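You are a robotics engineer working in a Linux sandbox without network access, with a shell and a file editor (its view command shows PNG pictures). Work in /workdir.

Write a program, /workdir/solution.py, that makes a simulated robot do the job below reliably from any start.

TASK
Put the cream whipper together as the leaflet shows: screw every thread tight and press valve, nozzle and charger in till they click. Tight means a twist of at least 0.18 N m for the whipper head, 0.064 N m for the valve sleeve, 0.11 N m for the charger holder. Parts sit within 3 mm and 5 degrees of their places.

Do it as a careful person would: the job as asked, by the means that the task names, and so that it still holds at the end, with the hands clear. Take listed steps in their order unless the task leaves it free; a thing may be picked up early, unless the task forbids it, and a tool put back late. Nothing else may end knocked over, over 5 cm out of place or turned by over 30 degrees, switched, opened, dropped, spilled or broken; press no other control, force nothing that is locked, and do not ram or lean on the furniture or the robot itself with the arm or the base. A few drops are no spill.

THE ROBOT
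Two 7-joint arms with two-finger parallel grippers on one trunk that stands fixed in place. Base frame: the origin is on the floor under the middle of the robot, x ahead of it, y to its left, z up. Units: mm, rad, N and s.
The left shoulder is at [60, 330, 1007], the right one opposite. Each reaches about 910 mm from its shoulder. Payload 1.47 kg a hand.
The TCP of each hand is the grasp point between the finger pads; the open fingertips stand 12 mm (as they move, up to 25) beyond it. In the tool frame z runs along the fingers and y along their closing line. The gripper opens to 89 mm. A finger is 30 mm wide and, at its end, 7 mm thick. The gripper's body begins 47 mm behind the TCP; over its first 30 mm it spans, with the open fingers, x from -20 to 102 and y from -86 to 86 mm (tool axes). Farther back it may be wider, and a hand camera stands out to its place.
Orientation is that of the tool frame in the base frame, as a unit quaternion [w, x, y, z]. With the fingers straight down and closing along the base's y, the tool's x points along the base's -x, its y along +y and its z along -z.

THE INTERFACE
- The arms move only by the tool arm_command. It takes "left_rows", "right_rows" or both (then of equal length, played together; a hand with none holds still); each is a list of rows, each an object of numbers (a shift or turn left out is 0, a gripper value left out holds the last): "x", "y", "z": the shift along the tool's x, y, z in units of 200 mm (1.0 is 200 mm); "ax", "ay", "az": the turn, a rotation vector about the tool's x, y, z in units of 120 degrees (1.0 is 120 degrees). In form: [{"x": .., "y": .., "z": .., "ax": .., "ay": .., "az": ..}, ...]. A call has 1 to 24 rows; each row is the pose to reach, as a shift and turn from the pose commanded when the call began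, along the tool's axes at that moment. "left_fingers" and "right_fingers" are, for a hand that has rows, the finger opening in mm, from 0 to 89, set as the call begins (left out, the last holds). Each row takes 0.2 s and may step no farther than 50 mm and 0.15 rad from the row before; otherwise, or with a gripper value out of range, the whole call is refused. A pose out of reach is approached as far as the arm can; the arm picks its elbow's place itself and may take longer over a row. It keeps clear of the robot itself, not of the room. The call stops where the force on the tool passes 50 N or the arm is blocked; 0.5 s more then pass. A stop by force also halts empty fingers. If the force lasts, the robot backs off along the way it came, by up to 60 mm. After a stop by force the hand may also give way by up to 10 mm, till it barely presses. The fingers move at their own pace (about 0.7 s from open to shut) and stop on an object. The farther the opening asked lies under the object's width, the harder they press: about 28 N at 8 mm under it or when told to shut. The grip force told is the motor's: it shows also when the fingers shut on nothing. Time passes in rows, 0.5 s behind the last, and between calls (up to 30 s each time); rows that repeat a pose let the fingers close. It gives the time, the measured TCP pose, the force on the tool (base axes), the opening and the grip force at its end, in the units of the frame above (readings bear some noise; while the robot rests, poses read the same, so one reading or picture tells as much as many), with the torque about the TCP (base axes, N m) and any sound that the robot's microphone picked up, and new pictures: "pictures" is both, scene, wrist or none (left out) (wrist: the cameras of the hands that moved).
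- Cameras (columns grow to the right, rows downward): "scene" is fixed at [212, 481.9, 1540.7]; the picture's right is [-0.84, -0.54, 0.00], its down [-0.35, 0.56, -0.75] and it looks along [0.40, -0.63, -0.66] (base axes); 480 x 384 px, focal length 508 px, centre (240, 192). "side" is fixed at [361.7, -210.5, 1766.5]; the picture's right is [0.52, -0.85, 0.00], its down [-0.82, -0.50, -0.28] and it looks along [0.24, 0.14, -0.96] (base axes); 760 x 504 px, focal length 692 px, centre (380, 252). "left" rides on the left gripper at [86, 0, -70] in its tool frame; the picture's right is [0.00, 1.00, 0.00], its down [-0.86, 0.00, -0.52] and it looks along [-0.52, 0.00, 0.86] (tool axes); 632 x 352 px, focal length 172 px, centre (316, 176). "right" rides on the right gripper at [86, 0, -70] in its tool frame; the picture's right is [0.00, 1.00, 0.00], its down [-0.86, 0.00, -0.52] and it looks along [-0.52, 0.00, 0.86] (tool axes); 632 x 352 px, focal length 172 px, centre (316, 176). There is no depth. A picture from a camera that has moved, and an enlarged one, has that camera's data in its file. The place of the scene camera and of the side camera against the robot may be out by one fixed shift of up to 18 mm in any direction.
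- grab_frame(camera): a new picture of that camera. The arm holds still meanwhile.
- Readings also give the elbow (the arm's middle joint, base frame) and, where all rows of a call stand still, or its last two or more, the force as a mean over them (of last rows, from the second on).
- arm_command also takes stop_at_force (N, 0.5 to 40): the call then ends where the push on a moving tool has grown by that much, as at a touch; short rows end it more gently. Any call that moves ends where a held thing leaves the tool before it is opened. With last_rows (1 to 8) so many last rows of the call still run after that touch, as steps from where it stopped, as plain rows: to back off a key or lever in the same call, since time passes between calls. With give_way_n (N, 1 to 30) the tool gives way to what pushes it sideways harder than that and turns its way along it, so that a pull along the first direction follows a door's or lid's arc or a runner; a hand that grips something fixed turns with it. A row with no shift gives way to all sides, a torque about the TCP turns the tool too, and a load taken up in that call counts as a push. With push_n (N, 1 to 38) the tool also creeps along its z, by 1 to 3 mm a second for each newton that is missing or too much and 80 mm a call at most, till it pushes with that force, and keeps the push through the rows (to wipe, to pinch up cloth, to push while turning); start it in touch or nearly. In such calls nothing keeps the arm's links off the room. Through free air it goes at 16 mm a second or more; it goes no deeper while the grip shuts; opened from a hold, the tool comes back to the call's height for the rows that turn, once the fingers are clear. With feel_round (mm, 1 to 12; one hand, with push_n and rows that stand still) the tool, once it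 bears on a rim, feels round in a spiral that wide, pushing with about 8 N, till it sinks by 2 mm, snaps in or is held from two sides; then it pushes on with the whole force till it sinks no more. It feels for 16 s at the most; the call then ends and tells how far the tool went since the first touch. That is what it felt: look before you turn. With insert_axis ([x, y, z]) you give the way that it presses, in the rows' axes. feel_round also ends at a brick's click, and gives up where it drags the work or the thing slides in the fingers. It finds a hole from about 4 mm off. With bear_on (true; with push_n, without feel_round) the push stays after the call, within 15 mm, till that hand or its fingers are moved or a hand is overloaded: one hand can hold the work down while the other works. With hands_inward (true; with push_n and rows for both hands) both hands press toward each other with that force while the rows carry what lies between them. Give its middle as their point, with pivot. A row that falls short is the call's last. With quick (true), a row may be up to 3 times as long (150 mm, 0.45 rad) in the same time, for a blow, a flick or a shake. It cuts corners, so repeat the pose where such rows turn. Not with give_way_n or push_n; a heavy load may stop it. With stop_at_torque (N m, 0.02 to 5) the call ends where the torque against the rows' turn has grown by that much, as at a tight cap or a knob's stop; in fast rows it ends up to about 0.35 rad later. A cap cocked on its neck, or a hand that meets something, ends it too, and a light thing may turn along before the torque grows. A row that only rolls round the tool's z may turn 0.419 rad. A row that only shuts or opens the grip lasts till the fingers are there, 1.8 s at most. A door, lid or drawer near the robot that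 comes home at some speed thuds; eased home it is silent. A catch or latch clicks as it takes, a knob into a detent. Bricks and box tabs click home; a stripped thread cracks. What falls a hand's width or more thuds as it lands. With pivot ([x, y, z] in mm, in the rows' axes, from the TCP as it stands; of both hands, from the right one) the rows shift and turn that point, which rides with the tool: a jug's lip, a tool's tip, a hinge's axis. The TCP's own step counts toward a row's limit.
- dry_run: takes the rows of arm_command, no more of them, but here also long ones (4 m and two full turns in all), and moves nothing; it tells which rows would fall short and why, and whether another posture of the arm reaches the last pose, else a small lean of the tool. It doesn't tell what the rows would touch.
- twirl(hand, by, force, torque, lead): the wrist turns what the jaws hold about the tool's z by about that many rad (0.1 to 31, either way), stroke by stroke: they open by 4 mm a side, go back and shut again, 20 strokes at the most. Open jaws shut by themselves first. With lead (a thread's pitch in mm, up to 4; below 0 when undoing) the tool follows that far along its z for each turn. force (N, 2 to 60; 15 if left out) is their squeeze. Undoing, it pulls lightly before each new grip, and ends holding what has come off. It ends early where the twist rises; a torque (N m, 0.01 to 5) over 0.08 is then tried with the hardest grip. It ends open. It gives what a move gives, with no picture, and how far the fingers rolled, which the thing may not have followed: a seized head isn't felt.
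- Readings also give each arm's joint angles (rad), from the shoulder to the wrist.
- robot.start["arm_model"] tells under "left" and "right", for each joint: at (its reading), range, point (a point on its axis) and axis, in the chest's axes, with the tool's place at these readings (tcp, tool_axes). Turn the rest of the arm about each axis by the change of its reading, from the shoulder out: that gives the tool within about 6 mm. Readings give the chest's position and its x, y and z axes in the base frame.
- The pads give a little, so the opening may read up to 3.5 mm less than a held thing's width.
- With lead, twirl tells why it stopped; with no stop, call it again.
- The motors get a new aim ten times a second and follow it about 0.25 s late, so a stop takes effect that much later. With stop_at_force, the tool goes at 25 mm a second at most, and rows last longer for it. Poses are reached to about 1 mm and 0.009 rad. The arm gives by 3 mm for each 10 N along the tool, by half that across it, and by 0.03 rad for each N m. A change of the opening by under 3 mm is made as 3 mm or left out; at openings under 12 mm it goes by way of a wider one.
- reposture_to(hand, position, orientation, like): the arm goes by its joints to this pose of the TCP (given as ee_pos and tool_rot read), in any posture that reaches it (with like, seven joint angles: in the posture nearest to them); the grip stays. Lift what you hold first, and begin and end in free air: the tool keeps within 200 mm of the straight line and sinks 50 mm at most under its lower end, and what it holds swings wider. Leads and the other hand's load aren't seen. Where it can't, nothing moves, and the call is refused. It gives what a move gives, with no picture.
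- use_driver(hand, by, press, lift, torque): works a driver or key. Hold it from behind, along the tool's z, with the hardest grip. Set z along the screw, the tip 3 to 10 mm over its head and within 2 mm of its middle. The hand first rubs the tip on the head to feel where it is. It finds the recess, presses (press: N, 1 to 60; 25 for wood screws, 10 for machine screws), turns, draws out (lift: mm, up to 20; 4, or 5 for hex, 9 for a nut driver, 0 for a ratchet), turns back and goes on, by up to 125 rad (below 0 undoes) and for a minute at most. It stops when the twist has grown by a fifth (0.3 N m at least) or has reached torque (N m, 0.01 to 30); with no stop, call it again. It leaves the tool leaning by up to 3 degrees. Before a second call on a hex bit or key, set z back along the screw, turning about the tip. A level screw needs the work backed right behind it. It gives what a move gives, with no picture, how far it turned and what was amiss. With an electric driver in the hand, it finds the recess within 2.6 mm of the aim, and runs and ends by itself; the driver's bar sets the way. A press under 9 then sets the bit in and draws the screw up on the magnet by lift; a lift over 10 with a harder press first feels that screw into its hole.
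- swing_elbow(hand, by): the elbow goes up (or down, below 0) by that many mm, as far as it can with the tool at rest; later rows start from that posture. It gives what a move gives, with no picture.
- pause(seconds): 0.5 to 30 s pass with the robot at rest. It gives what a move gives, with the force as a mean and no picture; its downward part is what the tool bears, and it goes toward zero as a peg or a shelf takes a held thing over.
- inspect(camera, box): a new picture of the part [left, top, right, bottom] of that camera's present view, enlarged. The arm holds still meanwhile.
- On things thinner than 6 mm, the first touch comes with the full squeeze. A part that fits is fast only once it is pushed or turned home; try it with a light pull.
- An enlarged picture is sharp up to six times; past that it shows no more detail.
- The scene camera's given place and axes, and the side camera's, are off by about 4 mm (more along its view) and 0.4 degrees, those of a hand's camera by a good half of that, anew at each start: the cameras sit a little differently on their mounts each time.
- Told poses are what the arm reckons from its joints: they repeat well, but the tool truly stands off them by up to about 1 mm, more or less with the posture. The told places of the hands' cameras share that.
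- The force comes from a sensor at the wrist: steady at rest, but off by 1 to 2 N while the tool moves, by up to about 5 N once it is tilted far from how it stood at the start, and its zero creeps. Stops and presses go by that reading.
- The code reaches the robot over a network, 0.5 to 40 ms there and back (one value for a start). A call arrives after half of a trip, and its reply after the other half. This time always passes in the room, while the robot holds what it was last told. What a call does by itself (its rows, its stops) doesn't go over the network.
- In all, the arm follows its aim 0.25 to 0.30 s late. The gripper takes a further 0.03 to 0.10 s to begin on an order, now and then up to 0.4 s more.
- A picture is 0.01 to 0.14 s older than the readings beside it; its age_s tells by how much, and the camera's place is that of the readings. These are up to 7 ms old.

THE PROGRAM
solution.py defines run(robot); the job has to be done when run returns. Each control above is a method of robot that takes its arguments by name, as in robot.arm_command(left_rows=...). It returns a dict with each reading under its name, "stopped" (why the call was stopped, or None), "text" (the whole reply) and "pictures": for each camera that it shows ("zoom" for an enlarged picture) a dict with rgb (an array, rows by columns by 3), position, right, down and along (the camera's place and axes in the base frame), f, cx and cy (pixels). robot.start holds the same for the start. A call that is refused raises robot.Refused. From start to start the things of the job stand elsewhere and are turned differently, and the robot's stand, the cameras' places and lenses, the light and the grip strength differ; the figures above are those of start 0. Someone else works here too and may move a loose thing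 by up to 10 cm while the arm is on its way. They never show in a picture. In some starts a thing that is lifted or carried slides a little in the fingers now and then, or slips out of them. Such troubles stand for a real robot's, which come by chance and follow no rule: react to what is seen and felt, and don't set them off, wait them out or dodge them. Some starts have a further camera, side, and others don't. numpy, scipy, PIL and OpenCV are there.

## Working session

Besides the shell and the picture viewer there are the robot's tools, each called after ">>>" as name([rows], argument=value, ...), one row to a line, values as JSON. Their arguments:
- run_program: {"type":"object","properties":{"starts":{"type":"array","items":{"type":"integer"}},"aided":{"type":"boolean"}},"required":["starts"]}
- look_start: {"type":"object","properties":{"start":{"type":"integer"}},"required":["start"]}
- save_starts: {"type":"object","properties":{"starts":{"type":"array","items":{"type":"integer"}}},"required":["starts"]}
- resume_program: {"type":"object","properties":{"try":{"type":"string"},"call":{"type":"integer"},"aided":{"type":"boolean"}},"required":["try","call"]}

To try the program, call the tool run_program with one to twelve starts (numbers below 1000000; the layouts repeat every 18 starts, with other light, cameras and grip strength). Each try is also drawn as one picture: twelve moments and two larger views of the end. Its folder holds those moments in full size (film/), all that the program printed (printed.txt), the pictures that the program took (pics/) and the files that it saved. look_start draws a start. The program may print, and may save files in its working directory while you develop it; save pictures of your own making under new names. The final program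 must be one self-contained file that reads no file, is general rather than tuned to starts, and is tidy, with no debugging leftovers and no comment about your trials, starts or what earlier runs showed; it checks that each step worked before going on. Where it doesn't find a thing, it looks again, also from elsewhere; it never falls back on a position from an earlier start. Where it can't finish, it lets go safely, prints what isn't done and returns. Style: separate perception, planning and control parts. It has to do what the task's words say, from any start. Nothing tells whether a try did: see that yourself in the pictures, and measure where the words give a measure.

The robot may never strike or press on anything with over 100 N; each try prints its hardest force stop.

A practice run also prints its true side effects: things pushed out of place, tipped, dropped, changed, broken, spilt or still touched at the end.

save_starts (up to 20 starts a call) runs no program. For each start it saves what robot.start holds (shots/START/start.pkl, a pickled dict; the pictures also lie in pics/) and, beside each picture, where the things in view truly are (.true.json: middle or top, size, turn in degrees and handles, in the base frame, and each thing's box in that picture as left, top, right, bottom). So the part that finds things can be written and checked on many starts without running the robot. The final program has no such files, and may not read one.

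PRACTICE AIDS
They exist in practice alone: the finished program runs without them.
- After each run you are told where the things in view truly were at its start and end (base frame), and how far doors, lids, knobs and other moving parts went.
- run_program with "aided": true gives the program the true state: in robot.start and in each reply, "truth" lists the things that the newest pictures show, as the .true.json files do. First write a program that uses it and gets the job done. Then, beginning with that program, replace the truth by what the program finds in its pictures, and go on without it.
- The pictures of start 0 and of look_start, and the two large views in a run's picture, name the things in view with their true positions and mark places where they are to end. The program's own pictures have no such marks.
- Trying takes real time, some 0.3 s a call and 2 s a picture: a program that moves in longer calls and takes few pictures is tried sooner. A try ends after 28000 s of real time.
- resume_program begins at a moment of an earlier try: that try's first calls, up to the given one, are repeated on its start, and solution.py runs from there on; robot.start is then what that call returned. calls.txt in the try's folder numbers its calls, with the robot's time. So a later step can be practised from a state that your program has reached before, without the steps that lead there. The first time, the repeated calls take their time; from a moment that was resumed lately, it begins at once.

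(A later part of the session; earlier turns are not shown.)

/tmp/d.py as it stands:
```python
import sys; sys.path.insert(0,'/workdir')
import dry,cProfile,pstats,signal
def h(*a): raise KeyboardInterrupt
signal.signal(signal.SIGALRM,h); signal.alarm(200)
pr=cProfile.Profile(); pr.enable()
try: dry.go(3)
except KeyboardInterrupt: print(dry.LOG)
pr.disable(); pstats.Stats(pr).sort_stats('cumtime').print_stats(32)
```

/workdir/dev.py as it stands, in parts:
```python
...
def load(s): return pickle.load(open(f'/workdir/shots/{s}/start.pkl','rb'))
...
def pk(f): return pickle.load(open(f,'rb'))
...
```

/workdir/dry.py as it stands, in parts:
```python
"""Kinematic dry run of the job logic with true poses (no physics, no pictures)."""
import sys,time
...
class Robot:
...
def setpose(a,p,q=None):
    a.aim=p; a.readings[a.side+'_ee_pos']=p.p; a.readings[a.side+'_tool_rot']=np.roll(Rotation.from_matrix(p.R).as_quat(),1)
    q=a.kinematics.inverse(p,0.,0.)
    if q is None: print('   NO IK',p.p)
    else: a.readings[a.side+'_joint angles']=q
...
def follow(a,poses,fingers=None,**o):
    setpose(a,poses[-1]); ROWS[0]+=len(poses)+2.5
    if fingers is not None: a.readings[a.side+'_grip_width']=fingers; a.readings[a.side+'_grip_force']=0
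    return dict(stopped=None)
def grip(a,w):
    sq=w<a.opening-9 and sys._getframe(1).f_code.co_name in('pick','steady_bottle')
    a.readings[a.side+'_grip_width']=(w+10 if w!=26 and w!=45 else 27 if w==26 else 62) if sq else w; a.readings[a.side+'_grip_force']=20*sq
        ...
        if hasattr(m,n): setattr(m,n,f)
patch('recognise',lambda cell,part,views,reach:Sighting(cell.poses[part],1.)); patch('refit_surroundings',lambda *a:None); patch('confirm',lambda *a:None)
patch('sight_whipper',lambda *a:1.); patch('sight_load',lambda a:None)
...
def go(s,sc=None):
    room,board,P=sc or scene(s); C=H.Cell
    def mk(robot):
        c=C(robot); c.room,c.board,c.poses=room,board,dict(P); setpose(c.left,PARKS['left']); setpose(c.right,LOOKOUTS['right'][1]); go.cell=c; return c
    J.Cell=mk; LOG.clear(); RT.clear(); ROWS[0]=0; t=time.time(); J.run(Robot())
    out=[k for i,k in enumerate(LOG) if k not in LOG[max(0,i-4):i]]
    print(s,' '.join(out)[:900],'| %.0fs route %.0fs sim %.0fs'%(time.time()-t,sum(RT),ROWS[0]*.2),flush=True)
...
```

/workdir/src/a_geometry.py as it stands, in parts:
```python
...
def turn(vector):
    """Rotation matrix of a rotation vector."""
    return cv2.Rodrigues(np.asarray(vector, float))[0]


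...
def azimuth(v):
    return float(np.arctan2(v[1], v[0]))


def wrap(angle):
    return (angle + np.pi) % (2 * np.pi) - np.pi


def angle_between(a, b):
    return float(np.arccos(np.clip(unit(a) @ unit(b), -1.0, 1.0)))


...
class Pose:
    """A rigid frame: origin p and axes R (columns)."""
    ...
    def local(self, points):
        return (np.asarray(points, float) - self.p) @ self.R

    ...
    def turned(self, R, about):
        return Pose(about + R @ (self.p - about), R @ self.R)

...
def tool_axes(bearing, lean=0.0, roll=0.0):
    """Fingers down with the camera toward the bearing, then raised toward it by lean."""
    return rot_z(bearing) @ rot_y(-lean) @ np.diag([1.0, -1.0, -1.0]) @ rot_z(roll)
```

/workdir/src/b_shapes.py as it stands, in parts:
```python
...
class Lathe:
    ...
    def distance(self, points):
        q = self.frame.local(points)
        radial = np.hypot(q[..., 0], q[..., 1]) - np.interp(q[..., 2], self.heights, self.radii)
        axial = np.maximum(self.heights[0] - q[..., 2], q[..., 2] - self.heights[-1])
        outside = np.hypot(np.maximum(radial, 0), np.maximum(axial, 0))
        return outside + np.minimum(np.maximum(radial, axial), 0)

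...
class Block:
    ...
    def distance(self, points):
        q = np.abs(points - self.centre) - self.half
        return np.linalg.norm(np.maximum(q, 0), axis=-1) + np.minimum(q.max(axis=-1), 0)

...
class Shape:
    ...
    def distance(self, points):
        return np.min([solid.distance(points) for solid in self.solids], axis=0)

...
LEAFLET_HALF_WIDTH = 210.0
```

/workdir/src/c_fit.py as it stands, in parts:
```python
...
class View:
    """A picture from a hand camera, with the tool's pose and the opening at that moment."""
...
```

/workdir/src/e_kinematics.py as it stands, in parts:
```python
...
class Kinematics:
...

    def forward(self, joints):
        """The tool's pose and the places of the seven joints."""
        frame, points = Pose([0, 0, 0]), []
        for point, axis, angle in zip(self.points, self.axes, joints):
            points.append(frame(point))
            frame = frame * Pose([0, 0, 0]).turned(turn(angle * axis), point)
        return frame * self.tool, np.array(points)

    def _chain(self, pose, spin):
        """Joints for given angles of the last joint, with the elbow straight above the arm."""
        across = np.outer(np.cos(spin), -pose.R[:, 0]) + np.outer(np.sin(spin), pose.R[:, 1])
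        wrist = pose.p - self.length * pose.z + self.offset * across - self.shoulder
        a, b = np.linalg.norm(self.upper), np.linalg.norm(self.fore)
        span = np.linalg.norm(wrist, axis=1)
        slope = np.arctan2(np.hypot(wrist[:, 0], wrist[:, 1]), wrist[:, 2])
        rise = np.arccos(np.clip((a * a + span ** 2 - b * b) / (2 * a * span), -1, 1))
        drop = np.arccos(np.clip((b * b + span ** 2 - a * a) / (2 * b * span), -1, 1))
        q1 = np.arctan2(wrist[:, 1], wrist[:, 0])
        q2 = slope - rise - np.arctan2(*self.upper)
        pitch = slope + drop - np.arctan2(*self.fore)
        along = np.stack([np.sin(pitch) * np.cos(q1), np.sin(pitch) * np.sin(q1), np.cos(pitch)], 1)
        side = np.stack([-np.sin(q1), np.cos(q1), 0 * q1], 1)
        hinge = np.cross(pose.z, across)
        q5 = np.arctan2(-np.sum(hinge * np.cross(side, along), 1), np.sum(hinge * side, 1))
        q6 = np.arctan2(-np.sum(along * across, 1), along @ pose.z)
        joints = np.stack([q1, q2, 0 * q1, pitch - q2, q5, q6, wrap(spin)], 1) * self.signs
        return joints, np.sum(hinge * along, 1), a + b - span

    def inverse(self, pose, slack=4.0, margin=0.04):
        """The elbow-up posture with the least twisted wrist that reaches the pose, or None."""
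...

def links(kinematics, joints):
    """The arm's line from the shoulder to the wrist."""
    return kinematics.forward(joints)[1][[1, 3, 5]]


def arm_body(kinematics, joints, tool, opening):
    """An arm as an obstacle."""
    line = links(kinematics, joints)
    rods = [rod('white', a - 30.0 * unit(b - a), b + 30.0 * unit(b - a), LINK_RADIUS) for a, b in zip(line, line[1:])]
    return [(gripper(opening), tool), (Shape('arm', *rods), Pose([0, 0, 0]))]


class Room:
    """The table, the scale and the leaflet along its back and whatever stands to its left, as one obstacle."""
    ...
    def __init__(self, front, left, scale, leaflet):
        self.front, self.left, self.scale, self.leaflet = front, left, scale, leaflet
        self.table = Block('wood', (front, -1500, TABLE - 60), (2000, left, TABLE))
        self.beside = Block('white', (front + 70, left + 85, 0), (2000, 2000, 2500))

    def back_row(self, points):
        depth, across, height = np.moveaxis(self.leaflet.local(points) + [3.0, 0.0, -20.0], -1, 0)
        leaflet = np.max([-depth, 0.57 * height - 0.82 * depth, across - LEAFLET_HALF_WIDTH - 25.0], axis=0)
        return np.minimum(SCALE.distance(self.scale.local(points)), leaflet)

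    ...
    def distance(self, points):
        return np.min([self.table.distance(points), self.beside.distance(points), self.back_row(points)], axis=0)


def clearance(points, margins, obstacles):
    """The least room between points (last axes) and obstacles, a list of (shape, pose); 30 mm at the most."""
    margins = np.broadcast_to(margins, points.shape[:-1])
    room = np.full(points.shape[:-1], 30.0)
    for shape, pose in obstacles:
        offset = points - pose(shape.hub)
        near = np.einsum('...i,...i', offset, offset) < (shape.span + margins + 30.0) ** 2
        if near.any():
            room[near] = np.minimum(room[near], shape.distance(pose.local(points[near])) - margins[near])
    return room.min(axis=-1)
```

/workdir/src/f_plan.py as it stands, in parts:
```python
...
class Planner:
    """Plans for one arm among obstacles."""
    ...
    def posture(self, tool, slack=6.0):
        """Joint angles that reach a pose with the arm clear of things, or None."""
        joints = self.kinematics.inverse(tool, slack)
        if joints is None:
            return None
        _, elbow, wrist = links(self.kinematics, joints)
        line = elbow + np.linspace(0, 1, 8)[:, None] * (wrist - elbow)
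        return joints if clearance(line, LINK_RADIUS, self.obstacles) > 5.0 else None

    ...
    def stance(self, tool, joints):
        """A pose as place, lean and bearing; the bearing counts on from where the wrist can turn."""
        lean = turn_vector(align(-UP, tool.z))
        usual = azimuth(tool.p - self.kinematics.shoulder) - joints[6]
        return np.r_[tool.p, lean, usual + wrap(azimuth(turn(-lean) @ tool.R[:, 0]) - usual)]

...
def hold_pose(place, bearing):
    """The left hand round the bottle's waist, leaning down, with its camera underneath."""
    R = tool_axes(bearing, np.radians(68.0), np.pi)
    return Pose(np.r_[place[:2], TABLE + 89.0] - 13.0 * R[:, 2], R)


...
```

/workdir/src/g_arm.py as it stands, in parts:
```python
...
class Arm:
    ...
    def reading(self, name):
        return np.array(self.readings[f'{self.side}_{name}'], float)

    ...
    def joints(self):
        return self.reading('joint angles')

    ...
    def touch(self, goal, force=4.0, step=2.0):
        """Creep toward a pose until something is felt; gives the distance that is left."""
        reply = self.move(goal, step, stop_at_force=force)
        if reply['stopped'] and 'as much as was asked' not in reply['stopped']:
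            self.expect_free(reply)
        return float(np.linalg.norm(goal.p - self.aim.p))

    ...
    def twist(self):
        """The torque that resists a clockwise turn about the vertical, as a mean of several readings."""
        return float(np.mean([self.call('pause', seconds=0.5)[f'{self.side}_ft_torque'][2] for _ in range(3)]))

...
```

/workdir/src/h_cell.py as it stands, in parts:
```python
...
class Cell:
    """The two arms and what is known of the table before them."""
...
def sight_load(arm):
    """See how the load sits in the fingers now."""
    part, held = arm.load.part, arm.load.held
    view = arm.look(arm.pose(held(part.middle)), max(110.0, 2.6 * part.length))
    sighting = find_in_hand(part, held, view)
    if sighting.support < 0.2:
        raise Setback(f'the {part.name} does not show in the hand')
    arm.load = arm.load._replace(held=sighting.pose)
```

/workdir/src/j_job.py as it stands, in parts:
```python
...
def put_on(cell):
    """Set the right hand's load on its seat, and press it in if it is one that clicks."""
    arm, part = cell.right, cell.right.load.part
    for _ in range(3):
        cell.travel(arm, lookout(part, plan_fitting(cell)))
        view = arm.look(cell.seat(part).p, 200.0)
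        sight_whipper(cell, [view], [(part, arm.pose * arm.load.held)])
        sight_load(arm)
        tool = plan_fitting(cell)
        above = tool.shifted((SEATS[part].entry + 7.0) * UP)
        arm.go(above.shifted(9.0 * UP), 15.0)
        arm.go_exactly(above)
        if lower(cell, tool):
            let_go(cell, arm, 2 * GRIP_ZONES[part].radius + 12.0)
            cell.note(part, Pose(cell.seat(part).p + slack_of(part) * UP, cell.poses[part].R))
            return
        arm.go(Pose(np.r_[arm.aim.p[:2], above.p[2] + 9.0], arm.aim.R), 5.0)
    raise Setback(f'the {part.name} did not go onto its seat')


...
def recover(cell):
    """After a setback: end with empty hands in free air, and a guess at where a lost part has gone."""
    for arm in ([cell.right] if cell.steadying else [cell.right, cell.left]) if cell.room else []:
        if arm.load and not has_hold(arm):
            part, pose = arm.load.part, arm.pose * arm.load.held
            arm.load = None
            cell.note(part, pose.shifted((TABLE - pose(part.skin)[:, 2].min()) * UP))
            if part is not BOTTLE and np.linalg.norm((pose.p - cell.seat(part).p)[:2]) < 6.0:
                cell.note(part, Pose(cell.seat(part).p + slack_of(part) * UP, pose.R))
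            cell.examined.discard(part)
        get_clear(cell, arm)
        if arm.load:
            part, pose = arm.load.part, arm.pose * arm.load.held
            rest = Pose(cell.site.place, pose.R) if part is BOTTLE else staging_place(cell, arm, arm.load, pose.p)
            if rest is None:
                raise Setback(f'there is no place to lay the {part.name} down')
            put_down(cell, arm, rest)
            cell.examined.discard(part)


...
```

```bash
cd /workdir; python - <<'E'
p='/workdir/src/b_shapes.py'; s=open(p).read()
s=s.replace('''        q = np.abs(points - self.centre) - self.half
        return np.linalg.norm(np.maximum(q, 0), axis=-1) + np.minimum(q.max(axis=-1), 0)''','''        x, y, z = (np.abs(points[..., k] - self.centre[k]) - self.half[k] for k in range(3))
        outside = np.sqrt(np.maximum(x, 0) ** 2 + np.maximum(y, 0) ** 2 + np.maximum(z, 0) ** 2)
        return outside + np.minimum(np.maximum(np.maximum(x, y), z), 0)''')
s=s.replace("return np.min([solid.distance(points) for solid in self.solids], axis=0)","return functools.reduce(np.minimum, (solid.distance(points) for solid in self.solids))")
s=s.replace('''        radial = np.hypot(q[..., 0], q[..., 1]) - np.interp''','''        radial = np.sqrt(q[..., 0] ** 2 + q[..., 1] ** 2) - np.interp''')
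s=s.replace("outside = np.hypot(np.maximum(radial, 0), np.maximum(axial, 0))","outside = np.sqrt(np.maximum(radial, 0) ** 2 + np.maximum(axial, 0) ** 2)")
open(p,'w').write(s)
p='/workdir/src/e_kinematics.py'; s=open(p).read()
a=s.index('def clearance(')
s=s[:a]+'''def clearance(points, margins, obstacles):
    """The least room between points (last axes) and obstacles, a list of (shape, pose); 30 mm at the most."""
    flat, margins = points.reshape(-1, 3), np.broadcast_to(margins, points.shape[:-1]).ravel()
    room, squares, reach = np.full(len(flat), 30.0), np.einsum('ij,ij->i', flat, flat), margins.max() + 30.0
    for shape, pose in obstacles:
        hub = pose(shape.hub)
        near = np.flatnonzero(squares - flat @ (2 * hub) < (shape.span + reach) ** 2 - hub @ hub)
        if len(near):
            room[near] = np.minimum(room[near], shape.distance(pose.local(flat[near])) - margins[near])
    return room.reshape(points.shape[:-1]).min(axis=-1)
'''
s=s.replace('''        leaflet = np.max([-depth, 0.57 * height - 0.82 * depth, across - LEAFLET_HALF_WIDTH - 25.0], axis=0)''','''        leaflet = np.maximum(np.maximum(-depth, 0.57 * height - 0.82 * depth), across - LEAFLET_HALF_WIDTH - 25.0)''')
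s=s.replace("return np.min([self.table.distance(points), self.beside.distance(points), self.back_row(points)], axis=0)","return np.minimum(np.minimum(self.table.distance(points), self.beside.distance(points)), self.back_row(points))")
s=s.replace('''    def forward(self, joints):
        """The tool's pose and the places of the seven joints."""
        frame, points = Pose([0, 0, 0]), []
        for point, axis, angle in zip(self.points, self.axes, joints):
            points.append(frame(point))
            frame = frame * Pose([0, 0, 0]).turned(turn(angle * axis), point)
        return frame * self.tool, np.array(points)
''','''    def links(self, joints):
        """The places of the shoulder, the elbow and the wrist."""
        R, points = np.eye(3), [self.points[0]]
        for axis, angle, link in zip(self.axes[:5], joints, np.diff(self.points, axis=0)):
            R = R @ turn(angle * axis)
            points.append(points[-1] + R @ link)
        return points[1::2]
''')
s=s.replace('''def links(kinematics, joints):
    """The arm's line from the shoulder to the wrist."""
    return kinematics.forward(joints)[1][[1, 3, 5]]


''','').replace("line = links(kinematics, joints)","line = kinematics.links(joints)")
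s=s.replace("hinge = np.cross(pose.z, across)","hinge = -np.outer(np.cos(spin), pose.R[:, 1]) - np.outer(np.sin(spin), pose.R[:, 0])")
s=s.replace("q5 = np.arctan2(-np.sum(hinge * np.cross(side, along), 1), np.sum(hinge * side, 1))","""below = np.stack([np.cos(pitch) * np.cos(q1), np.cos(pitch) * np.sin(q1), -np.sin(pitch)], 1)
        q5 = np.arctan2(-np.sum(hinge * below, 1), np.sum(hinge * side, 1))""")
open(p,'w').write(s)
p='/workdir/src/f_plan.py'; s=open(p).read()
s=s.replace("links(self.kinematics, joints)","self.kinematics.links(joints)")
s=s.replace("usual = azimuth(tool.p - self.kinematics.shoulder) - joints[6]","usual = azimuth(tool.p - self.kinematics.shoulder) - joints[6] * self.kinematics.signs[6]")
open(p,'w').write(s)
E
cat > /tmp/e.py <<'E'
import sys; sys.path.insert(0,'/workdir')
from dry import *
c=Cell(Robot())
for a in (c.left,c.right): print(a.kinematics.signs,a.kinematics.inverse(Pose([600,a.kinematics.shoulder[1],850],tool_axes(1.0))),a.kinematics.links(a.joints), a.reading('elbow'))
print(c.left.kinematics.inverse(hold_pose(np.array([590,-320,0]),-0.7)))
E
python /tmp/e.py;  python /tmp/d.py 3 2>&1 | cut -c1-350| grep -v "^$" | head -24
```

```text
[-1.  1. -1.  1. -1.  1. -1.] [0.   0.37 0.   1.92 0.   0.86 1.  ] [array([  60.07,  329.99, 1006.9 ]), array([  57.78,  338.55, 1304.4 ]), array([ 322.06,  132.83, 1410.01])] [  58.   339.  1304.8]
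[1. 1. 1. 1. 1. 1. 1.] [-0.    0.37 -0.    1.92 -0.    0.86 -1.  ] [array([  59.93, -330.01, 1006.9 ]), array([  23.16, -462.73, 1270.83]), array([ 276.71, -256.64, 1399.4 ])] [  23.3 -463.  1271.1]
[ 1.04  1.14  0.    1.17  0.79 -0.45  2.54]
3 bot>0.0 val>0.0 cha>L0.0 sea0.0 hea0.0 val1.1 sle1.3 [route 3 6s [620. 166. 834.]->[ 640. -395.  992.] sleeve] noz0.4 [route 3 3s [531.  66. 831.]->[ 640. -396.  998.] nozzle] cha0.1 hol1.2 [route 4 3s [ 563. -116.  834.]->[ 622. -426. 1058.] holder] | 34s route 24s sim 328s
         15221264 function calls (15220490 primitive calls) in 33.634 seconds
   Ordered by: cumulative time
   List reduced from 398 to 32 due to restriction <32>
   ncalls  tottime  percall  cumtime  percall filename:lineno(function)
        1    0.000    0.000   33.635   33.635 /workdir/dry.py:55(go)
        1    0.000    0.000   33.620   33.620 /workdir/src/j_job.py:221(run)
       30    0.000    0.000   33.596    1.120 /workdir/src/j_job.py:203(advance)
       17    0.002    0.000   26.593    1.564 /workdir/src/j_job.py:147(fit_next)
    86/84    0.003    0.000   24.459    0.291 /workdir/src/h_cell.py:53(travel)
       86    0.008    0.000   24.162    0.281 /workdir/dry.py:49(route)
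       86    0.352    0.004   24.152    0.281 /workdir/src/f_plan.py:204(route)
     6329    0.030    0.000   21.076    0.003 /workdir/src/f_plan.py:216(is_free)
       17    0.541    0.032   20.869    1.228 /workdir/src/f_plan.py:234(shortest_way)
        7    0.000    0.000   19.914    2.845 /workdir/src/j_job.py:13(put_on)
    17917    3.588    0.000   19.582    0.001 /workdir/src/e_kinematics.py:133(clearance)
     8842    0.082    0.000   16.732    0.002 /workdir/src/f_plan.py:46(gap)
     7553    0.095    0.000   15.559    0.002 /workdir/src/f_plan.py:212(are_clear)
    50510    0.044    0.000    9.000    0.000 /workdir/src/b_shapes.py:100(distance)
    50510    0.233    0.000    8.956    0.000 {built-in method _functools.reduce}
   268832    0.159    0.000    8.723    0.000 /workdir/src/b_shapes.py:101(<genexpr>)
     9815    0.079    0.000    8.115    0.001 /workdir/src/f_plan.py:55(posture)
       13    0.000    0.000    7.003    0.539 /workdir/src/i_handle.py:189(lay_out)
       74    0.105    0.001    5.899    0.080 /workdir/src/f_plan.py:95(grasps)
```

```bash
cd /workdir; cat > shim.py <<'E'
"""Dev wrapper: logs, truth comparison, state saving, resume."""
import sys,time,pickle,os,traceback,copy
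sys.path[:0]=['/workdir','/workdir/src']
import j_job as J,h_cell as H,i_handle as I,g_arm as G,d_find as D,f_plan as F
from j_job import *
np.set_printoptions(precision=1,suppress=True,linewidth=200)
NAMES={p.name:p for p in PARTS}
class S: n=0; t=0; T={}; views=[]; cell=None; log=None; trace=None; states={}; fits=[]
def log(*a): print('%5.0f #%d'%(S.t,S.n),*a,file=S.log,flush=True)
def patch(n,f):
    for m in (D,F,G,H,I,J):
        if hasattr(m,n): setattr(m,n,f)
_call=G.Arm.call
def call(a,name,**k):
    who=[]; f=sys._getframe(1)
    while f and len(who)<3:
        if f.f_code.co_name not in('follow','play','move','<listcomp>','call','picture','w','<lambda>'): who.append(f.f_code.co_name)
        f=f.f_back
    try: r=_call(a,name,**k)
    except Setback as e: print('REFUSED',name,e,file=S.trace,flush=True); raise
    S.n+=1; S.t=r.get('t',S.t)
    for t in r.get('truth') or []: S.T[t['name'].split()[-1]]=dict(t,n=S.n)
    a.readings.pop('truth',None)
    if name!='inspect':
        q=a.kinematics.inverse(a.pose,0.,0.); dq=np.abs(a.joints-q).max() if q is not None else 9
        print('%d %.1f %s %s %s p%s b%.0f l%.0f err%.1f dq%.2f F%s Tz%.3f w%.1f/%.1f %s %s %s'%(S.n,S.t,a.side[0],name[:5],'<'.join(who),a.pose.p,np.degrees(azimuth(a.pose.R[:,1]))+90,np.degrees(angle_between(a.pose.z,-UP)),np.linalg.norm(a.pose.p-a.aim.p),dq,a.reading('force'),a.reading('ft_torque')[2],a.opening,a.reading('grip_force'),(r['stopped'] or '').split('):')[-1].split(';')[0][:60],r.get('heard') or '',[v for k,v in r.items() if 'first touch' in k] or ''),file=S.trace,flush=True)
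    if r.get('heard'): log('  heard',r['heard'],'in',who)
    if r.get('stopped') and not any(w in r['stopped'] for w in('as much as was asked','torque grew','it sank')): log('  STOP',r['stopped'].split(';')[0][:110],who)
    return r
G.Arm.call=call
_view=G.Arm.view
def view(a,p):
    v=_view(a,p); v.n=S.n
    S.views.append(dict(n=S.n,side=a.side,tcp=a.pose.p,opening=a.opening,mount=(a.mount.p,a.mount.R),wood=a.wood,truth=dict(S.T),
        meta={k:x for k,x in p.items() if k!='rgb'},rgb=cv2.imencode('.png',p['rgb'])[1] if p['rgb'].shape[1]>700 else None,who=sys._getframe(2).f_code.co_name,
        poses={k.name:(q.p,q.R) for k,q in S.cell.poses.items()},load=a.load and (a.load.part.name,a.load.held.p,a.load.held.R)))
    return v
G.Arm.view=view
def centre(part,pose): return pose(part.middle+([0,9,6] if part is HEAD else 0))
def err(part,pose):
    t=S.T.get(part.name); c=centre(part,pose); tilt=np.degrees(angle_between(pose.z,UP))
    s='%s at %s tilt%.0f az%.0f'%(part.name,c,tilt,np.degrees(azimuth(pose.z if tilt>45 else pose.R[:,0])))
    if t and S.n-t['n']<25:
        s+=' ERR%s t%s'%(c-t['centre'],t['tilt'])
        if part is HEAD: s+=' dyaw%.0f'%np.degrees(wrap(azimuth(pose.R[:,0])-np.radians(t['yaw'])))
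    return s
def wrapf(n,after=None,before=None):
    f=getattr(J,n)
    def w(*a,**k):
        if before: before(*a)
        r=f(*a,**k)
        if after: after(r,*a)
        return r
    patch(n,w)
def rec(r,cell,part,views,reach):
    log('  see',*([err(part,r.pose),'s%.2f'%r.support] if r else [part.name,'NONE']),[v.n for v in views])
    S.fits.append(('see',part.name,[v.n for v in views],r and (r.pose.p,r.pose.R)))
wrapf('recognise',rec)
wrapf('survey',lambda r,c:[log('  survey',err(p,q)) for p,q in c.poses.items()]+[log('  room',c.room.front,c.room.left,c.room.scale.p,c.room.leaflet.p,c.board.p)],lambda c:log('SURVEY'))
wrapf('confirm',lambda r,c,a,p,v:log('  confirm',err(p,c.poses[p])))
def sw(r,c,*a):
    q=c.poses[BOTTLE]; log('  whipper s%.2f'%r,err(HEAD,c.poses[HEAD]) if HEAD in c.fitted else err(BOTTLE,q))
wrapf('sight_whipper',sw)
def fh(r,part,held,view):
    log('  inhand s%.2f'%r.support,err(part,view.tool*r.pose),'moved',r.pose(part.middle)-held(part.middle),'%.1fdeg'%np.degrees(angle_between(r.pose.z,held.z)),view.n)
wrapf('find_in_hand',fh)
wrapf('pick',lambda r,c,a,p,g,v:log('  holds w%.1f f%.1f'%(a.opening,a.reading('grip_force'))),lambda c,a,p,g,v:log('PICK',a.side,p.name,'cost%.1f open%.0f lean%.0f'%(g.cost,g.opening,np.degrees(angle_between(g.tool.z,-UP)))))
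wrapf('put_down',None,lambda c,a,rest:log('PUT',rest(a.load.part.middle)))
wrapf('steady_bottle',lambda r,c:log('  steady w%.1f f%.1f'%(c.left.opening,c.left.reading('grip_force')),c.site.place),lambda c:log('STEADY'))
wrapf('lower',lambda r,c,tool:log('  lower',r,'off',c.right.pose.p-tool.p))
wrapf('press',None,lambda c,p:log('PRESS',p.name)); wrapf('screw',None,lambda c,p:log('SCREW',p.name))
_tw=G.Arm.twist; TW=[]
def tw(a): TW.append(_tw(a)); return TW[-1]
G.Arm.twist=tw
def st(r,a,p,zero):
    if TW[1:] or r[1]: log('  stroke %.2f'%r[0],r[1],' '.join('%.0f'%(1000*(x-zero)) for x in TW[1:]))
    else: S.turn=getattr(S,'turn',0)+r[0]
    if r[1]: log('  turned %.2f'%((getattr(S,'turn',0)+r[0])/2/np.pi)); S.turn=0; TW.clear()
    del TW[1:]
wrapf('stroke',st)
_route=Planner.route
def route(*a):
    t=time.time(); r=_route(*a); t=time.time()-t
    if r is None or t>4: log('  route',r and len(r),'%.0fs'%t,a[1].p,a[3].p)
    return r
Planner.route=route
P=lambda q:q and (q.p,q.R)
def dump(c):
    arm=lambda a:dict(mount=P(a.mount),wood=a.wood,aim=P(a.aim),cal=a in c.calibrated,load=a.load and(a.load.part.name,P(a.load.held),a.load.width))
    N=lambda x:[p.name for p in x]
    return dict(arms=[arm(c.left),arm(c.right)],room=c.room and (c.room.front,c.room.left,P(c.room.scale),P(c.room.leaflet)),board=P(c.board),site=c.site and (c.site.place,P(c.site.hold)),
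      poses={p.name:P(q) for p,q in c.poses.items()},fitted=N(c.fitted),steadying=c.steadying,examined=N(c.examined),fast=N(c.fast),readings={k:v for k,v in c.right.readings.items() if k not in('pictures','text')},T=dict(S.T))
def undump(c,d):
    for a,e in zip((c.left,c.right),d['arms']):
        a.mount,a.wood,a.aim=Pose(*e['mount']),e['wood'],Pose(*e['aim'])
        if e['cal']: c.calibrated.add(a)
        if e['load']: a.load=Load(NAMES[e['load'][0]],Pose(*e['load'][1]),e['load'][2])
    if d['room']: c.room=Room(d['room'][0],d['room'][1],Pose(*d['room'][2]),Pose(*d['room'][3])); c.board=Pose(*d['board'])
    if d['site']: h=Pose(*d['site'][1]); c.site=Site(d['site'][0],h,arm_body(c.left.kinematics,c.left.kinematics.inverse(h),h,62.))
    c.poses={NAMES[k]:Pose(*q) for k,q in d['poses'].items()}; c.fitted=[NAMES[k] for k in d['fitted']]; c.steadying=d['steadying']
    c.examined={NAMES[k] for k in d['examined']}; c.fast={NAMES[k] for k in d['fast']}
def adv(c): S.states[S.n]=dump(c); log('-')
wrapf('advance',None,adv)
J.print=lambda s:log('>>',s)
def run(robot,resume=None,steps=None):
    S.log,S.trace=open('log.txt','w'),open('trace.txt','w'); C=H.Cell; t0=time.time()
    def mk(robot):
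        if resume:
            d=pickle.load(open(f'/workdir/runs/{resume[0]}/dev.pkl','rb'))['states'][resume[1]]
            class R: start=dict(d['readings'],**{k:v for k,v in robot.start.items() if k!='pictures'}); __getattr__=lambda s,k:getattr(robot,k)
            c=C(R()); undump(c,d); S.n=resume[1]
        else: c=C(robot)
        S.cell=c; return c
    J.Cell=mk
    if steps:
        f=J.advance; k=[0]
        def w(c):
            k[0]+=1
            if k[0]>steps: S.states[S.n]=dump(c); log('-'); raise KeyboardInterrupt
            f(c)
        J.advance=w
    try: J.run(robot)
    except KeyboardInterrupt: pass
    except Exception: log('CRASH',traceback.format_exc()); print(traceback.format_exc()[-600:])
    log('END real %.0fs cpu %.0fs'%(time.time()-t0,time.process_time()))
    pickle.dump(dict(states=S.states,views=S.views,fits=S.fits),open('dev.pkl','wb'))
E
cat > solution.py <<'E'
import sys; sys.path[:0]=['/workdir']
import shim
def run(robot): shim.run(robot)
E
python -c "import solution"; (timeout 3000 python - <<'E' > /tmp/dry.txt 2>&1 &
import dry,signal
def h(*a): raise KeyboardInterrupt
signal.signal(signal.SIGALRM,h)
for s in range(18):
    signal.alarm(150)
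    try: dry.go(s)
    except KeyboardInterrupt: print(s,'TIMEOUT',' '.join(dry.LOG)[:700],flush=True)
E
)
```

```text
(no output)
```

>>> run_program(starts=[3], aided=true)

```text
start 3: the program ran to its end; ended at 28 s after 31 calls; force stops 0; side effects: none; picture: runs/031_start3/film.png
truly, at the start (base frame, mm): whipper bottle middle [711.0, -235.0, 847.0], turned -111.0 degrees; red seal middle [662.0, -58.0, 795.0], turned 132.0 degrees; whipper head middle [664.0, -138.0, 800.0], turned 89.0 degrees; blue valve middle [511.0, 136.0, 787.0], turned 127.0 degrees; valve sleeve middle [618.0, 160.0, 791.0], turned -20.0 degrees; star nozzle middle [531.0, 66.0, 788.0], turned -8.0 degrees; cream charger middle [671.0, 179.0, 789.0], turned -131.0 degrees; charger holder middle [556.0, -113.0, 794.0], turned -127.0 degrees; whipper parts board middle [645.0, 27.0, 794.0], turned -89.0 degrees
truly, at the end (base frame, mm): whipper bottle middle [711.0, -235.0, 847.0], turned -111.0 degrees; red seal middle [662.0, -58.0, 795.0], turned 132.0 degrees; whipper head middle [664.0, -138.0, 800.0], turned 89.0 degrees; blue valve middle [511.0, 136.0, 787.0], turned 127.0 degrees; valve sleeve middle [618.0, 160.0, 791.0], turned -20.0 degrees; star nozzle middle [531.0, 66.0, 788.0], turned -8.0 degrees; cream charger middle [671.0, 179.0, 789.0], turned -131.0 degrees; charger holder middle [556.0, -113.0, 794.0], turned -127.0 degrees; leaflet middle [905.0, -215.0, 913.0], turned -90.0 degrees; whipper parts board middle [645.0, 27.0, 794.0], turned -89.0 degrees; kitchen scale tare button middle [804.0, 65.0, 799.0], slid to -0.0 (shut 0.0, open 2.0); teaspoon middle [892.0, -526.0, 834.0], turned -75.0 degrees; small black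 cup middle [898.0, -555.0, 808.0], turned -90.0 degrees
truly, parts that move: kitchen scale tare button slides from 0 (shut) to 2 (open) mm: -0 at the start, -0 to -0 on the way, -0 at the end
1, in w
    r=f(*a,**k)
  File "/workdir/src/h_cell.py", line 195, in recognise
    return Sighting(seated(cell, part, best.pose, views, blockers), best.support) if best.support > PLAUSIBLE else None
                    ~~~~~~^^^^^^^^^^^^^^^^^^^^^^^^^^^^^^^^^^^^^^^^
  File "/workdir/src/h_cell.py", line 202, in seated
    gap = float(clearance(pose(part.skin), 0.0, ground))
                ~~~~~~~~~^^^^^^^^^^^^^^^^^^^^^^^^^^^^^^
  File "/workdir/src/e_kinematics.py", line 138, in clearance
    hub = pose(shape.hub)
               ^^^^^^^^^
AttributeError: 'Block' object has no attribute 'hub'
```

```bash
cd /workdir; sed -i "s/self.table = Block('wood', (front, -1500, TABLE - 60), (2000, left, TABLE))/self.table = Shape('table', Block('wood', (front, -1000, TABLE - 60), (1200, left, TABLE)))/" src/e_kinematics.py; cat runs/031_start3/log.txt | cut -c1-170 | head -14; cat /tmp/dry.txt; python -m pyflakes --version; ls runs/031_start3/pics | tail -3; cat >> dev.py <<'E'
def rdir(r): return glob.glob(f'/workdir/runs/{int(r):03d}_start*')[0] if str(r).isdigit() else f'/workdir/runs/{r}'
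_R={}
def rec(r):
    if r not in _R: _R[r]=pk(rdir(r)+'/dev.pkl')
    return _R[r]
def rview(r,n):
    from c_fit import View,Pose
    e=[v for v in rec(r)['views'] if v['n']==n][-1]
    rgb=cv2.imdecode(e['rgb'],1) if e['rgb'] is not None else cv2.imread(glob.glob(rdir(r)+f'/pics/{n:03d}_*.png')[0])[:,:,::-1].copy()
    v=View(dict(e['meta'],rgb=rgb),e['tcp'],e['opening'],Pose(*e['mount']),e['wood']); v.e=e; v.n=n; return v
E
```

```text
    0 #0 -
    0 #0 SURVEY
   11 #27   survey bottle at [ 710.9 -233.4  847.5] tilt0 az-0 ERR[-0.1  1.6  0.5] t0
   11 #27   survey head at [ 665.  -137.   798.6] tilt7 az88 ERR[ 1.   1.  -1.4] t0 dyaw-1
   11 #27   survey seal at [662.4 -56.1 795. ] tilt3 az-0 ERR[0.4 1.9 0. ] t0
   11 #27   survey holder at [ 556.  -111.3  791.5] tilt89 az143 ERR[ 0.   1.7 -2.5] t90
   11 #27   survey charger at [669.6 179.1 794.3] tilt89 az139 ERR[-1.4  0.1  5.3] t90
   11 #27   survey sleeve at [618.2 164.4 791.4] tilt82 az-110 ERR[0.2 4.4 0.4] t90
   11 #27   survey nozzle at [530.8  68.4 790.8] tilt87 az82 ERR[-0.2  2.4  2.8] t90
   11 #27   survey valve at [510.9 138.1 788.3] tilt92 az-143 ERR[-0.1  2.1  1.3] t90
   11 #27   room 497.5 233.0 [787.7 129.2 780. ] [ 809.5 -211.   780. ] [645.3  30.  780. ]
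   11 #27 -
   28 #31 CRASH Traceback (most recent call last):
  File "/workdir/shim.py", line 122, in run
0 bot>0.0 val>L0.3 sle>L1.1 noz>L0.1 hol>L1.1 sea0.0 [route 5 5s [489. -59. 831.]->[ 518. -335.  958.] seal] hea0.3 val0.2 sle0.3 [route 5 3s [556. -82. 831.]->[ 570. -425.  994.] sleeve] noz0.0 [route 3 3s [608.  18. 841.]->[ 570. -426.  998.] nozzle] cha0.1 [route 3 8s [561.  50. 841.]->[ 567. -457.  992.] charger] hol0.0 | 42s route 31s sim 398s
031_zoom.png
033_zoom.json
033_zoom.png
python3.13: No module named pyflakes
```

```bash
cd /workdir; ls runs/031_start3/pics | grep png | tr '\n' ' '; cat runs/031_start3/calls.txt | tr '\n' ';' ; cut -c1-170 runs/031_start3/trace.txt
```

```text
000_left.png 000_right.png 000_scene.png 000_side.png 004_zoom.png 005_zoom.png 006_zoom.png 008_zoom.png 009_zoom.png 010_zoom.png 011_zoom.png 012_zoom.png 013_zoom.png 014_zoom.png 015_zoom.png 016_zoom.png 017_zoom.png 019_zoom.png 020_zoom.png 021_zoom.png 022_zoom.png 023_zoom.png 024_zoom.png 025_zoom.png 026_zoom.png 027_zoom.png 028_zoom.png 031_zoom.png 033_zoom.png 1 3.5 s reposture_to;2 7.7 s reposture_to;3 7.7 s inspect;4 7.8 s inspect;5 7.8 s inspect;6 8.7 s reposture_to;7 8.7 s inspect;8 8.8 s inspect;9 8.8 s inspect;10 8.8 s inspect;11 8.9 s inspect;12 8.9 s inspect;13 8.9 s inspect;14 9.0 s inspect;15 9.0 s inspect;16 9.1 s inspect;17 10.9 s reposture_to;18 11.0 s inspect;19 11.0 s inspect;20 11.1 s inspect;21 11.1 s inspect;22 11.1 s inspect;23 11.2 s inspect;24 11.2 s inspect;25 11.3 s inspect;26 11.3 s inspect;27 11.3 s inspect;28 26.2 s arm_command;29 26.3 s inspect;30 27.9 s arm_command;31 27.9 s inspect;1 3.5 l repos reposture<park<look_out p[ 329.3  329.9 1120.2] b0 l12 err234.9 dq0.01 F[ 0.2 -0.2  0.1] Tz0.000 w88.8/0.0   
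2 7.7 r repos reposture<look_out<calibrate p[ 455.3 -179.7 1154.9] b0 l31 err98.8 dq0.01 F[ 0.   0.  -0.2] Tz0.010 w88.8/0.0   
6 8.7 r repos reposture<look_out<survey p[ 455.2 -179.7 1154.9] b0 l31 err0.4 dq0.01 F[ 0.1 -0.1  0. ] Tz0.010 w88.8/0.1   
17 10.9 r repos reposture<look_out<survey p[ 454.4  120.5 1154.5] b-0 l31 err300.5 dq0.02 F[0.2 0.  0. ] Tz0.000 w88.8/0.1   
28 26.2 r arm_c travel<examine<lay_out p[561.3 -66.1 871.7] b17 l17 err355.2 dq0.08 F[ 0.5  0.1 -0.1] Tz0.010 w88.8/0.0   
30 27.9 r arm_c travel<examine<lay_out p[ 622.1 -260.6  872.2] b17 l17 err203.8 dq0.09 F[ 0.1  0.6 -0.1] Tz-0.010 w88.8/0.1   
```

>>> run_program(starts=[3], aided=true)

```text
start 3: the program ran to its end; ended at 611 s after 411 calls; force stops 0; side effects: none; picture: runs/032_start3/film.png
truly, at the start (base frame, mm): whipper bottle middle [711.0, -235.0, 847.0], turned -111.0 degrees; red seal middle [662.0, -58.0, 795.0], turned 132.0 degrees; whipper head middle [664.0, -138.0, 800.0], turned 89.0 degrees; blue valve middle [511.0, 136.0, 787.0], turned 127.0 degrees; valve sleeve middle [618.0, 160.0, 791.0], turned -20.0 degrees; star nozzle middle [531.0, 66.0, 788.0], turned -8.0 degrees; cream charger middle [671.0, 179.0, 789.0], turned -131.0 degrees; charger holder middle [556.0, -113.0, 794.0], turned -127.0 degrees; whipper parts board middle [645.0, 27.0, 794.0], turned -89.0 degrees
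truly, at the end (base frame, mm): whipper bottle middle [628.0, -304.0, 847.0], turned -115.0 degrees; red seal middle [628.0, -305.0, 913.0], turned 119.0 degrees; whipper head middle [636.0, -304.0, 920.0], turned -87.0 degrees; blue valve middle [627.0, -288.0, 941.0], turned -31.0 degrees; valve sleeve middle [615.0, 32.0, 801.0], turned 45.0 degrees; star nozzle middle [531.0, 66.0, 788.0], turned -8.0 degrees; cream charger middle [696.0, -208.0, 789.0], turned 135.0 degrees; charger holder middle [556.0, -113.0, 794.0], turned -127.0 degrees
truly, parts that move: kitchen scale tare button slides from 0 (shut) to 2 (open) mm: -0 at the start, -0 to -0 on the way, -0 at the end; blender speed dial turns from 0 (shut) to 135 (open) degrees: 0 at the start, 0 to 0 on the way, 0 at the end
```

```bash
cd /workdir; sed -i "s/f'\/pics\/{n:03d}_\*.png'/f'\/pics\/{n+1:03d}_*.png'/" dev.py; grep -v " -$\|survey" runs/032_start3/log.txt | cut -c1-150 | awk '!s[substr($0,12,40)]++' | head -100; ls runs/032_start3/pics | grep png | tr '\n' ' ' | cut -c 380-700; grep -n inspect runs/032_start3/calls.txt | sed -n 24,32p | tr '\n' ' '
```

```text
    0 #0 SURVEY
   11 #27   room 497.5 233.0 [787.5 125.  780. ] [ 809.5 -211.   780. ] [645.4  30.1 780. ]
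   30 #31   see head at [ 664.4 -138.   801.2] tilt3 az89 ERR[ 0.4 -0.   1.2] t0 dyaw-0 s0.76 [29, 31]
   34 #35   see holder at [ 556.5 -112.8  794.1] tilt89 az-37 ERR[0.5 0.2 0.1] t90 s0.71 [33, 35]
   39 #39   see seal at [661.6 -57.7 795.3] tilt1 az1 ERR[-0.4  0.3  0.3] t0 s0.96 [37, 39]
   43 #43   see nozzle at [530.3  66.9 789.8] tilt87 az82 ERR[-0.7  0.9  1.8] t90 s0.95 [41, 43]
   46 #47   see valve at [510.9 136.8 787. ] tilt91 az-142 ERR[-0.1  0.8 -0. ] t90 s0.95 [45, 47]
   51 #51   see charger at [670.5 179.2 789.1] tilt90 az139 ERR[-0.5  0.2  0.1] t90 s0.87 [49, 51]
   56 #55   see sleeve at [617.5 160.6 791.2] tilt89 az-110 ERR[-0.5  0.6  0.2] t90 s0.68 [53, 55]
   61 #59   see bottle at [ 710.8 -234.6  847.5] tilt0 az-0 ERR[-0.2  0.4  0.5] t0 s0.70 [57, 59]
   61 #59 PICK right bottle cost0.0 open55 lean0
   64 #62   confirm bottle at [ 710.8 -234.2  847.5] tilt0 az0 ERR[-0.2  0.8  0.5] t0
   71 #66   holds w42.0 f27.9
   71 #66 PUT [ 627.5 -304.9  847.5]
   82 #74   see valve at [510.8 136.6 787.1] tilt92 az-143 ERR[-0.2  0.6  0.1] t90 s0.94 [72, 74]
   82 #74 PICK right valve cost0.1 open27 lean2
   85 #77   confirm valve at [510.8 136.5 787.2] tilt93 az-144 ERR[-0.2  0.5  0.2] t90
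   93 #83   holds w13.7 f24.0
   93 #83 PUT [597.5  73.  796.8]
  108 #91   see valve at [598.1  73.7 797.9] tilt97 az-44 ERR[0.1 0.7 0.9] t90 s1.00 [89, 91]
  122 #102   see sleeve at [617.7 159.5 791.3] tilt89 az-111 ERR[-0.3 -0.5  0.3] t90 s0.78 [100, 102]
  122 #102 PICK left sleeve cost0.2 open35 lean1
  125 #105 >> Setback: the sleeve has moved.
  131 #109   see sleeve at [555.  145.7 798.2] tilt176 az68 ERR[  3.  -18.3   7.2] t90 s0.34 [107, 109]
  134 #113   see sleeve at [551.8 163.8 791.1] tilt89 az117 ERR[-0.2 -0.2  0.1] t90 s0.73 [111, 113]
  134 #113 PICK left sleeve cost0.1 open35 lean1
  139 #117   confirm sleeve at [551.9 164.  791.1] tilt90 az117 ERR[-0.1  0.   0.1] t90
  145 #121   holds w21.6 f24.9
  145 #121 PUT [617.5  33.  801. ]
  170 #132   see sleeve at [615.6  32.2 801.7] tilt96 az-46 ERR[0.6 0.2 0.7] t90 s0.78 [130, 132]
  174 #136   see valve at [597.8  73.6 797.9] tilt97 az-43 ERR[-0.2  0.6  0.9] t90 s0.93 [134, 136]
  174 #136 PICK right valve cost0.4 open27 lean0
  180 #140   confirm valve at [597.8  73.6 798. ] tilt97 az-43 ERR[-0.2  0.6  1. ] t90
  188 #146   holds w13.7 f26.1
  188 #146 PUT [597.5  -7.  796.8]
  201 #154   see valve at [594.4 -14.5 798. ] tilt98 az-46 ERR[0.4 0.5 1. ] t90 s0.98 [152, 154]
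  217 #160   see charger at [670.7 177.5 789. ] tilt90 az138 ERR[-0.3 -1.5 -0. ] t90 s0.88 [158, 160]
  217 #160 PICK left charger cost0.3 open31 lean0
  225 #164   confirm charger at [670.7 178.6 789.1] tilt90 az138 ERR[-0.3 -0.4  0.1] t90
  231 #168   holds w17.6 f25.3
  231 #168 PUT [ 557.5 -187.   789. ]
  254 #178   see charger at [ 557.6 -186.4  789.1] tilt89 az135 ERR[-0.4  0.6  0.1] t90 s0.89 [176, 178]
  258 #182   see charger at [ 557.3 -186.6  789.2] tilt89 az135 ERR[-0.7  0.4  0.2] t90 s0.90 [180, 182]
  258 #182 PICK right charger cost0.2 open31 lean1
  264 #185   confirm charger at [ 557.2 -186.7  789.3] tilt89 az135 ERR[-0.8  0.3  0.3] t90
  272 #191   holds w17.6 f21.5
  272 #191 PUT [ 697.5 -207.   789. ]
  287 #199   see charger at [ 696.6 -208.2  789. ] tilt90 az44 ERR[ 0.6 -0.2 -0. ] t90 s0.86 [197, 199]
  287 #199 STEADY
  291 #203   see bottle at [ 628.5 -305.3  847.6] tilt0 az0 ERR[ 0.5 -0.3  0.6] t0 s0.61 [201, 203]
  291 #203   whipper s0.61 bottle at [ 628.5 -305.3  847.6] tilt0 az0 ERR[ 0.5 -0.3  0.6] t0
  302 #209   whipper s0.65 bottle at [ 627.6 -303.2  847.6] tilt0 az0 ERR[-0.4  1.8  0.6] t0
  308 #211   steady w61.3 f27.9 [ 628.5 -305.4  780. ]
  314 #215   see seal at [661.6 -57.6 795.3] tilt1 az1 ERR[-0.4  0.4  0.3] t0 s0.97 [213, 215]
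  314 #215 PICK right seal cost0.1 open55 lean1
  318 #218   confirm seal at [661.9 -57.6 795.7] tilt2 az-4 ERR[-0.1  0.4  0.7] t0
  326 #224   holds w26.9 f3.1
  326 #224   route 3 8s [662.2 -57.9 841.6] [ 568.6 -303.1  959.5]
  339 #226   whipper s0.74 bottle at [ 626.2 -306.4  847.6] tilt0 az0 ERR[ 0.2 -0.4 -0.4] t1
  339 #227   inhand s0.57 seal at [ 570.  -303.9  939.6] tilt4 az-12 ERR[-0.   0.1  0.6] t2 moved [-0.3 -0.  -0.1] 3.9deg 227
  345 #231   lower True off [ 0.5 -0.2  5.6]
  353 #237   see seal at [ 628.1 -304.8  913.1] tilt2 az-11 ERR[0.1 1.2 0.1] t0 s0.95 [235, 237]
  353 #237   whipper s0.56 bottle at [ 628.5 -304.9  847.6] tilt0 az0 ERR[0.5 0.1 0.6] t0
  353 #237 >> The seal is fitted.
  360 #241   see head at [ 663.9 -137.9  800.1] tilt0 az90 ERR[-0.1  0.1  0.1] t0 dyaw1 s0.79 [239, 241]
  360 #241 PICK right head cost0.0 open69 lean0
  364 #244   confirm head at [ 664.  -137.8  800.8] tilt1 az89 ERR[-0.   0.2  0.8] t0 dyaw0
  372 #250   holds w56.8 f27.9
  377 #252   whipper s0.75 bottle at [ 628.1 -305.4  847.6] tilt0 az0 ERR[ 0.1 -0.4  0.6] t0
  377 #253   inhand s0.75 head at [ 688.7 -270.9  952.5] tilt2 az-73 ERR[-0.3  0.1 -0.5] t1 dyaw-2 moved [0.2 0.  0.7] 1.5deg 253
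  385 #258   lower True off [0.4 0.4 9.7]
  396 #265   see head at [ 636.1 -301.7  929.3] tilt2 az-72 ERR[-0.9  0.3  0.3] t0 dyaw-0 s0.77 [263, 265]
  396 #265   whipper s0.45 bottle at [ 628.4 -304.3  847.6] tilt0 az0 ERR[ 0.4  0.7 -0.4] t0
  396 #265 SCREW head
  484 #325   stroke 3.23 True 137 257 367
  484 #325   turned 2.93
  493 #331   see head at [ 635.9 -303.5  920.3] tilt2 az-87 ERR[-0.1  0.5  0.3] t0 dyaw0 s0.79 [329, 331]
  493 #331   whipper s0.42 bottle at [ 627.9 -304.2  847.6] tilt0 az0 ERR[-0.1  0.8 -0.4] t0
  493 #331 >> The head is fitted.
  502 #335   see valve at [593.4 -13.9 798.4] tilt100 az-45 ERR[-0.6  0.1  1.4] t90 s0.93 [333, 335]
  506 #339   see valve at [594.1 -14.1 798.1] tilt98 az-45 ERR[ 0.1 -0.1  1.1] t90 s0.94 [337, 339]
  510 #342   confirm valve at [594.6 -14.7 798.1] tilt98 az-45 ERR[ 0.6 -0.7  1.1] t90
  518 #348   holds w13.2 f21.9
  518 #348 PUT [597.5 -27.  796.8]
  529 #356   see valve at [600.3 -27.5 797.2] tilt93 az-0 ERR[0.3 0.5 0.2] t90 s0.97 [354, 356]
  529 #356 PICK right valve cost0.5 open27 lean3
  534 #360   confirm valve at [600.3 -27.5 797.2] tilt92 az-1 ERR[0.3 0.5 0.2] t90
  542 #366   holds w13.2 f26.9
  552 #369   whipper s0.35 head at [ 635.8 -302.8  920.1] tilt0 az-87 ERR[-0.2  1.2  0.1] t0 dyaw0
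  552 #370   inhand s0.60 valve at [ 631.9 -377.8  966.2] tilt6 az93 ERR[-0.1  0.2  0.2] t3 moved [-1.1 -0.1  0.4] 5.9deg 370
  563 #376   heard snap in ['push', 'lower', 'put_on']
  563 #376   lower True off [ 0.6 -1.2 -1.9]
  572 #382   see valve at [ 626.4 -288.   941. ] tilt2 az93 ERR[-0.6  0.  -0. ] t0 s0.96 [380, 382]
  572 #382   whipper s0.67 head at [ 636.3 -302.8  920.1] tilt0 az-86 ERR[0.3 1.2 0.1] t0 dyaw1
  572 #382 >> The valve is fitted.
  577 #385 >> Setback: the hand fell short of its goal.
  611 #411 >> Not fitted: sleeve, nozzle, charger, holder.
  611 #411 END real 653s cpu 69s
036_zoom.png 038_zoom.png 040_zoom.png 043_zoom.png 045_zoom.png 047_zoom.png 050_zoom.png 052_zoom.png 054_zoom.png 057_zoom.png 059_zoom.png 061_zoom.png 064_zoom.png 066_zoom.png 069_zoom.png 082_zoom.png 085_zoom.png 088_zoom.png 104_zoom.png 106_zoom.png 112_zoom.png 113_zoom.png 114_zoom.png 117_zoom.png 119_zoom.
29:29 27.9 s inspect 31:31 29.7 s inspect 33:33 32.9 s inspect 35:35 34.5 s inspect 37:37 36.8 s inspect 39:39 39.2 s inspect 41:41 40.9 s inspect 43:43 43.3 s inspect 45:45 44.7 s inspect 
```

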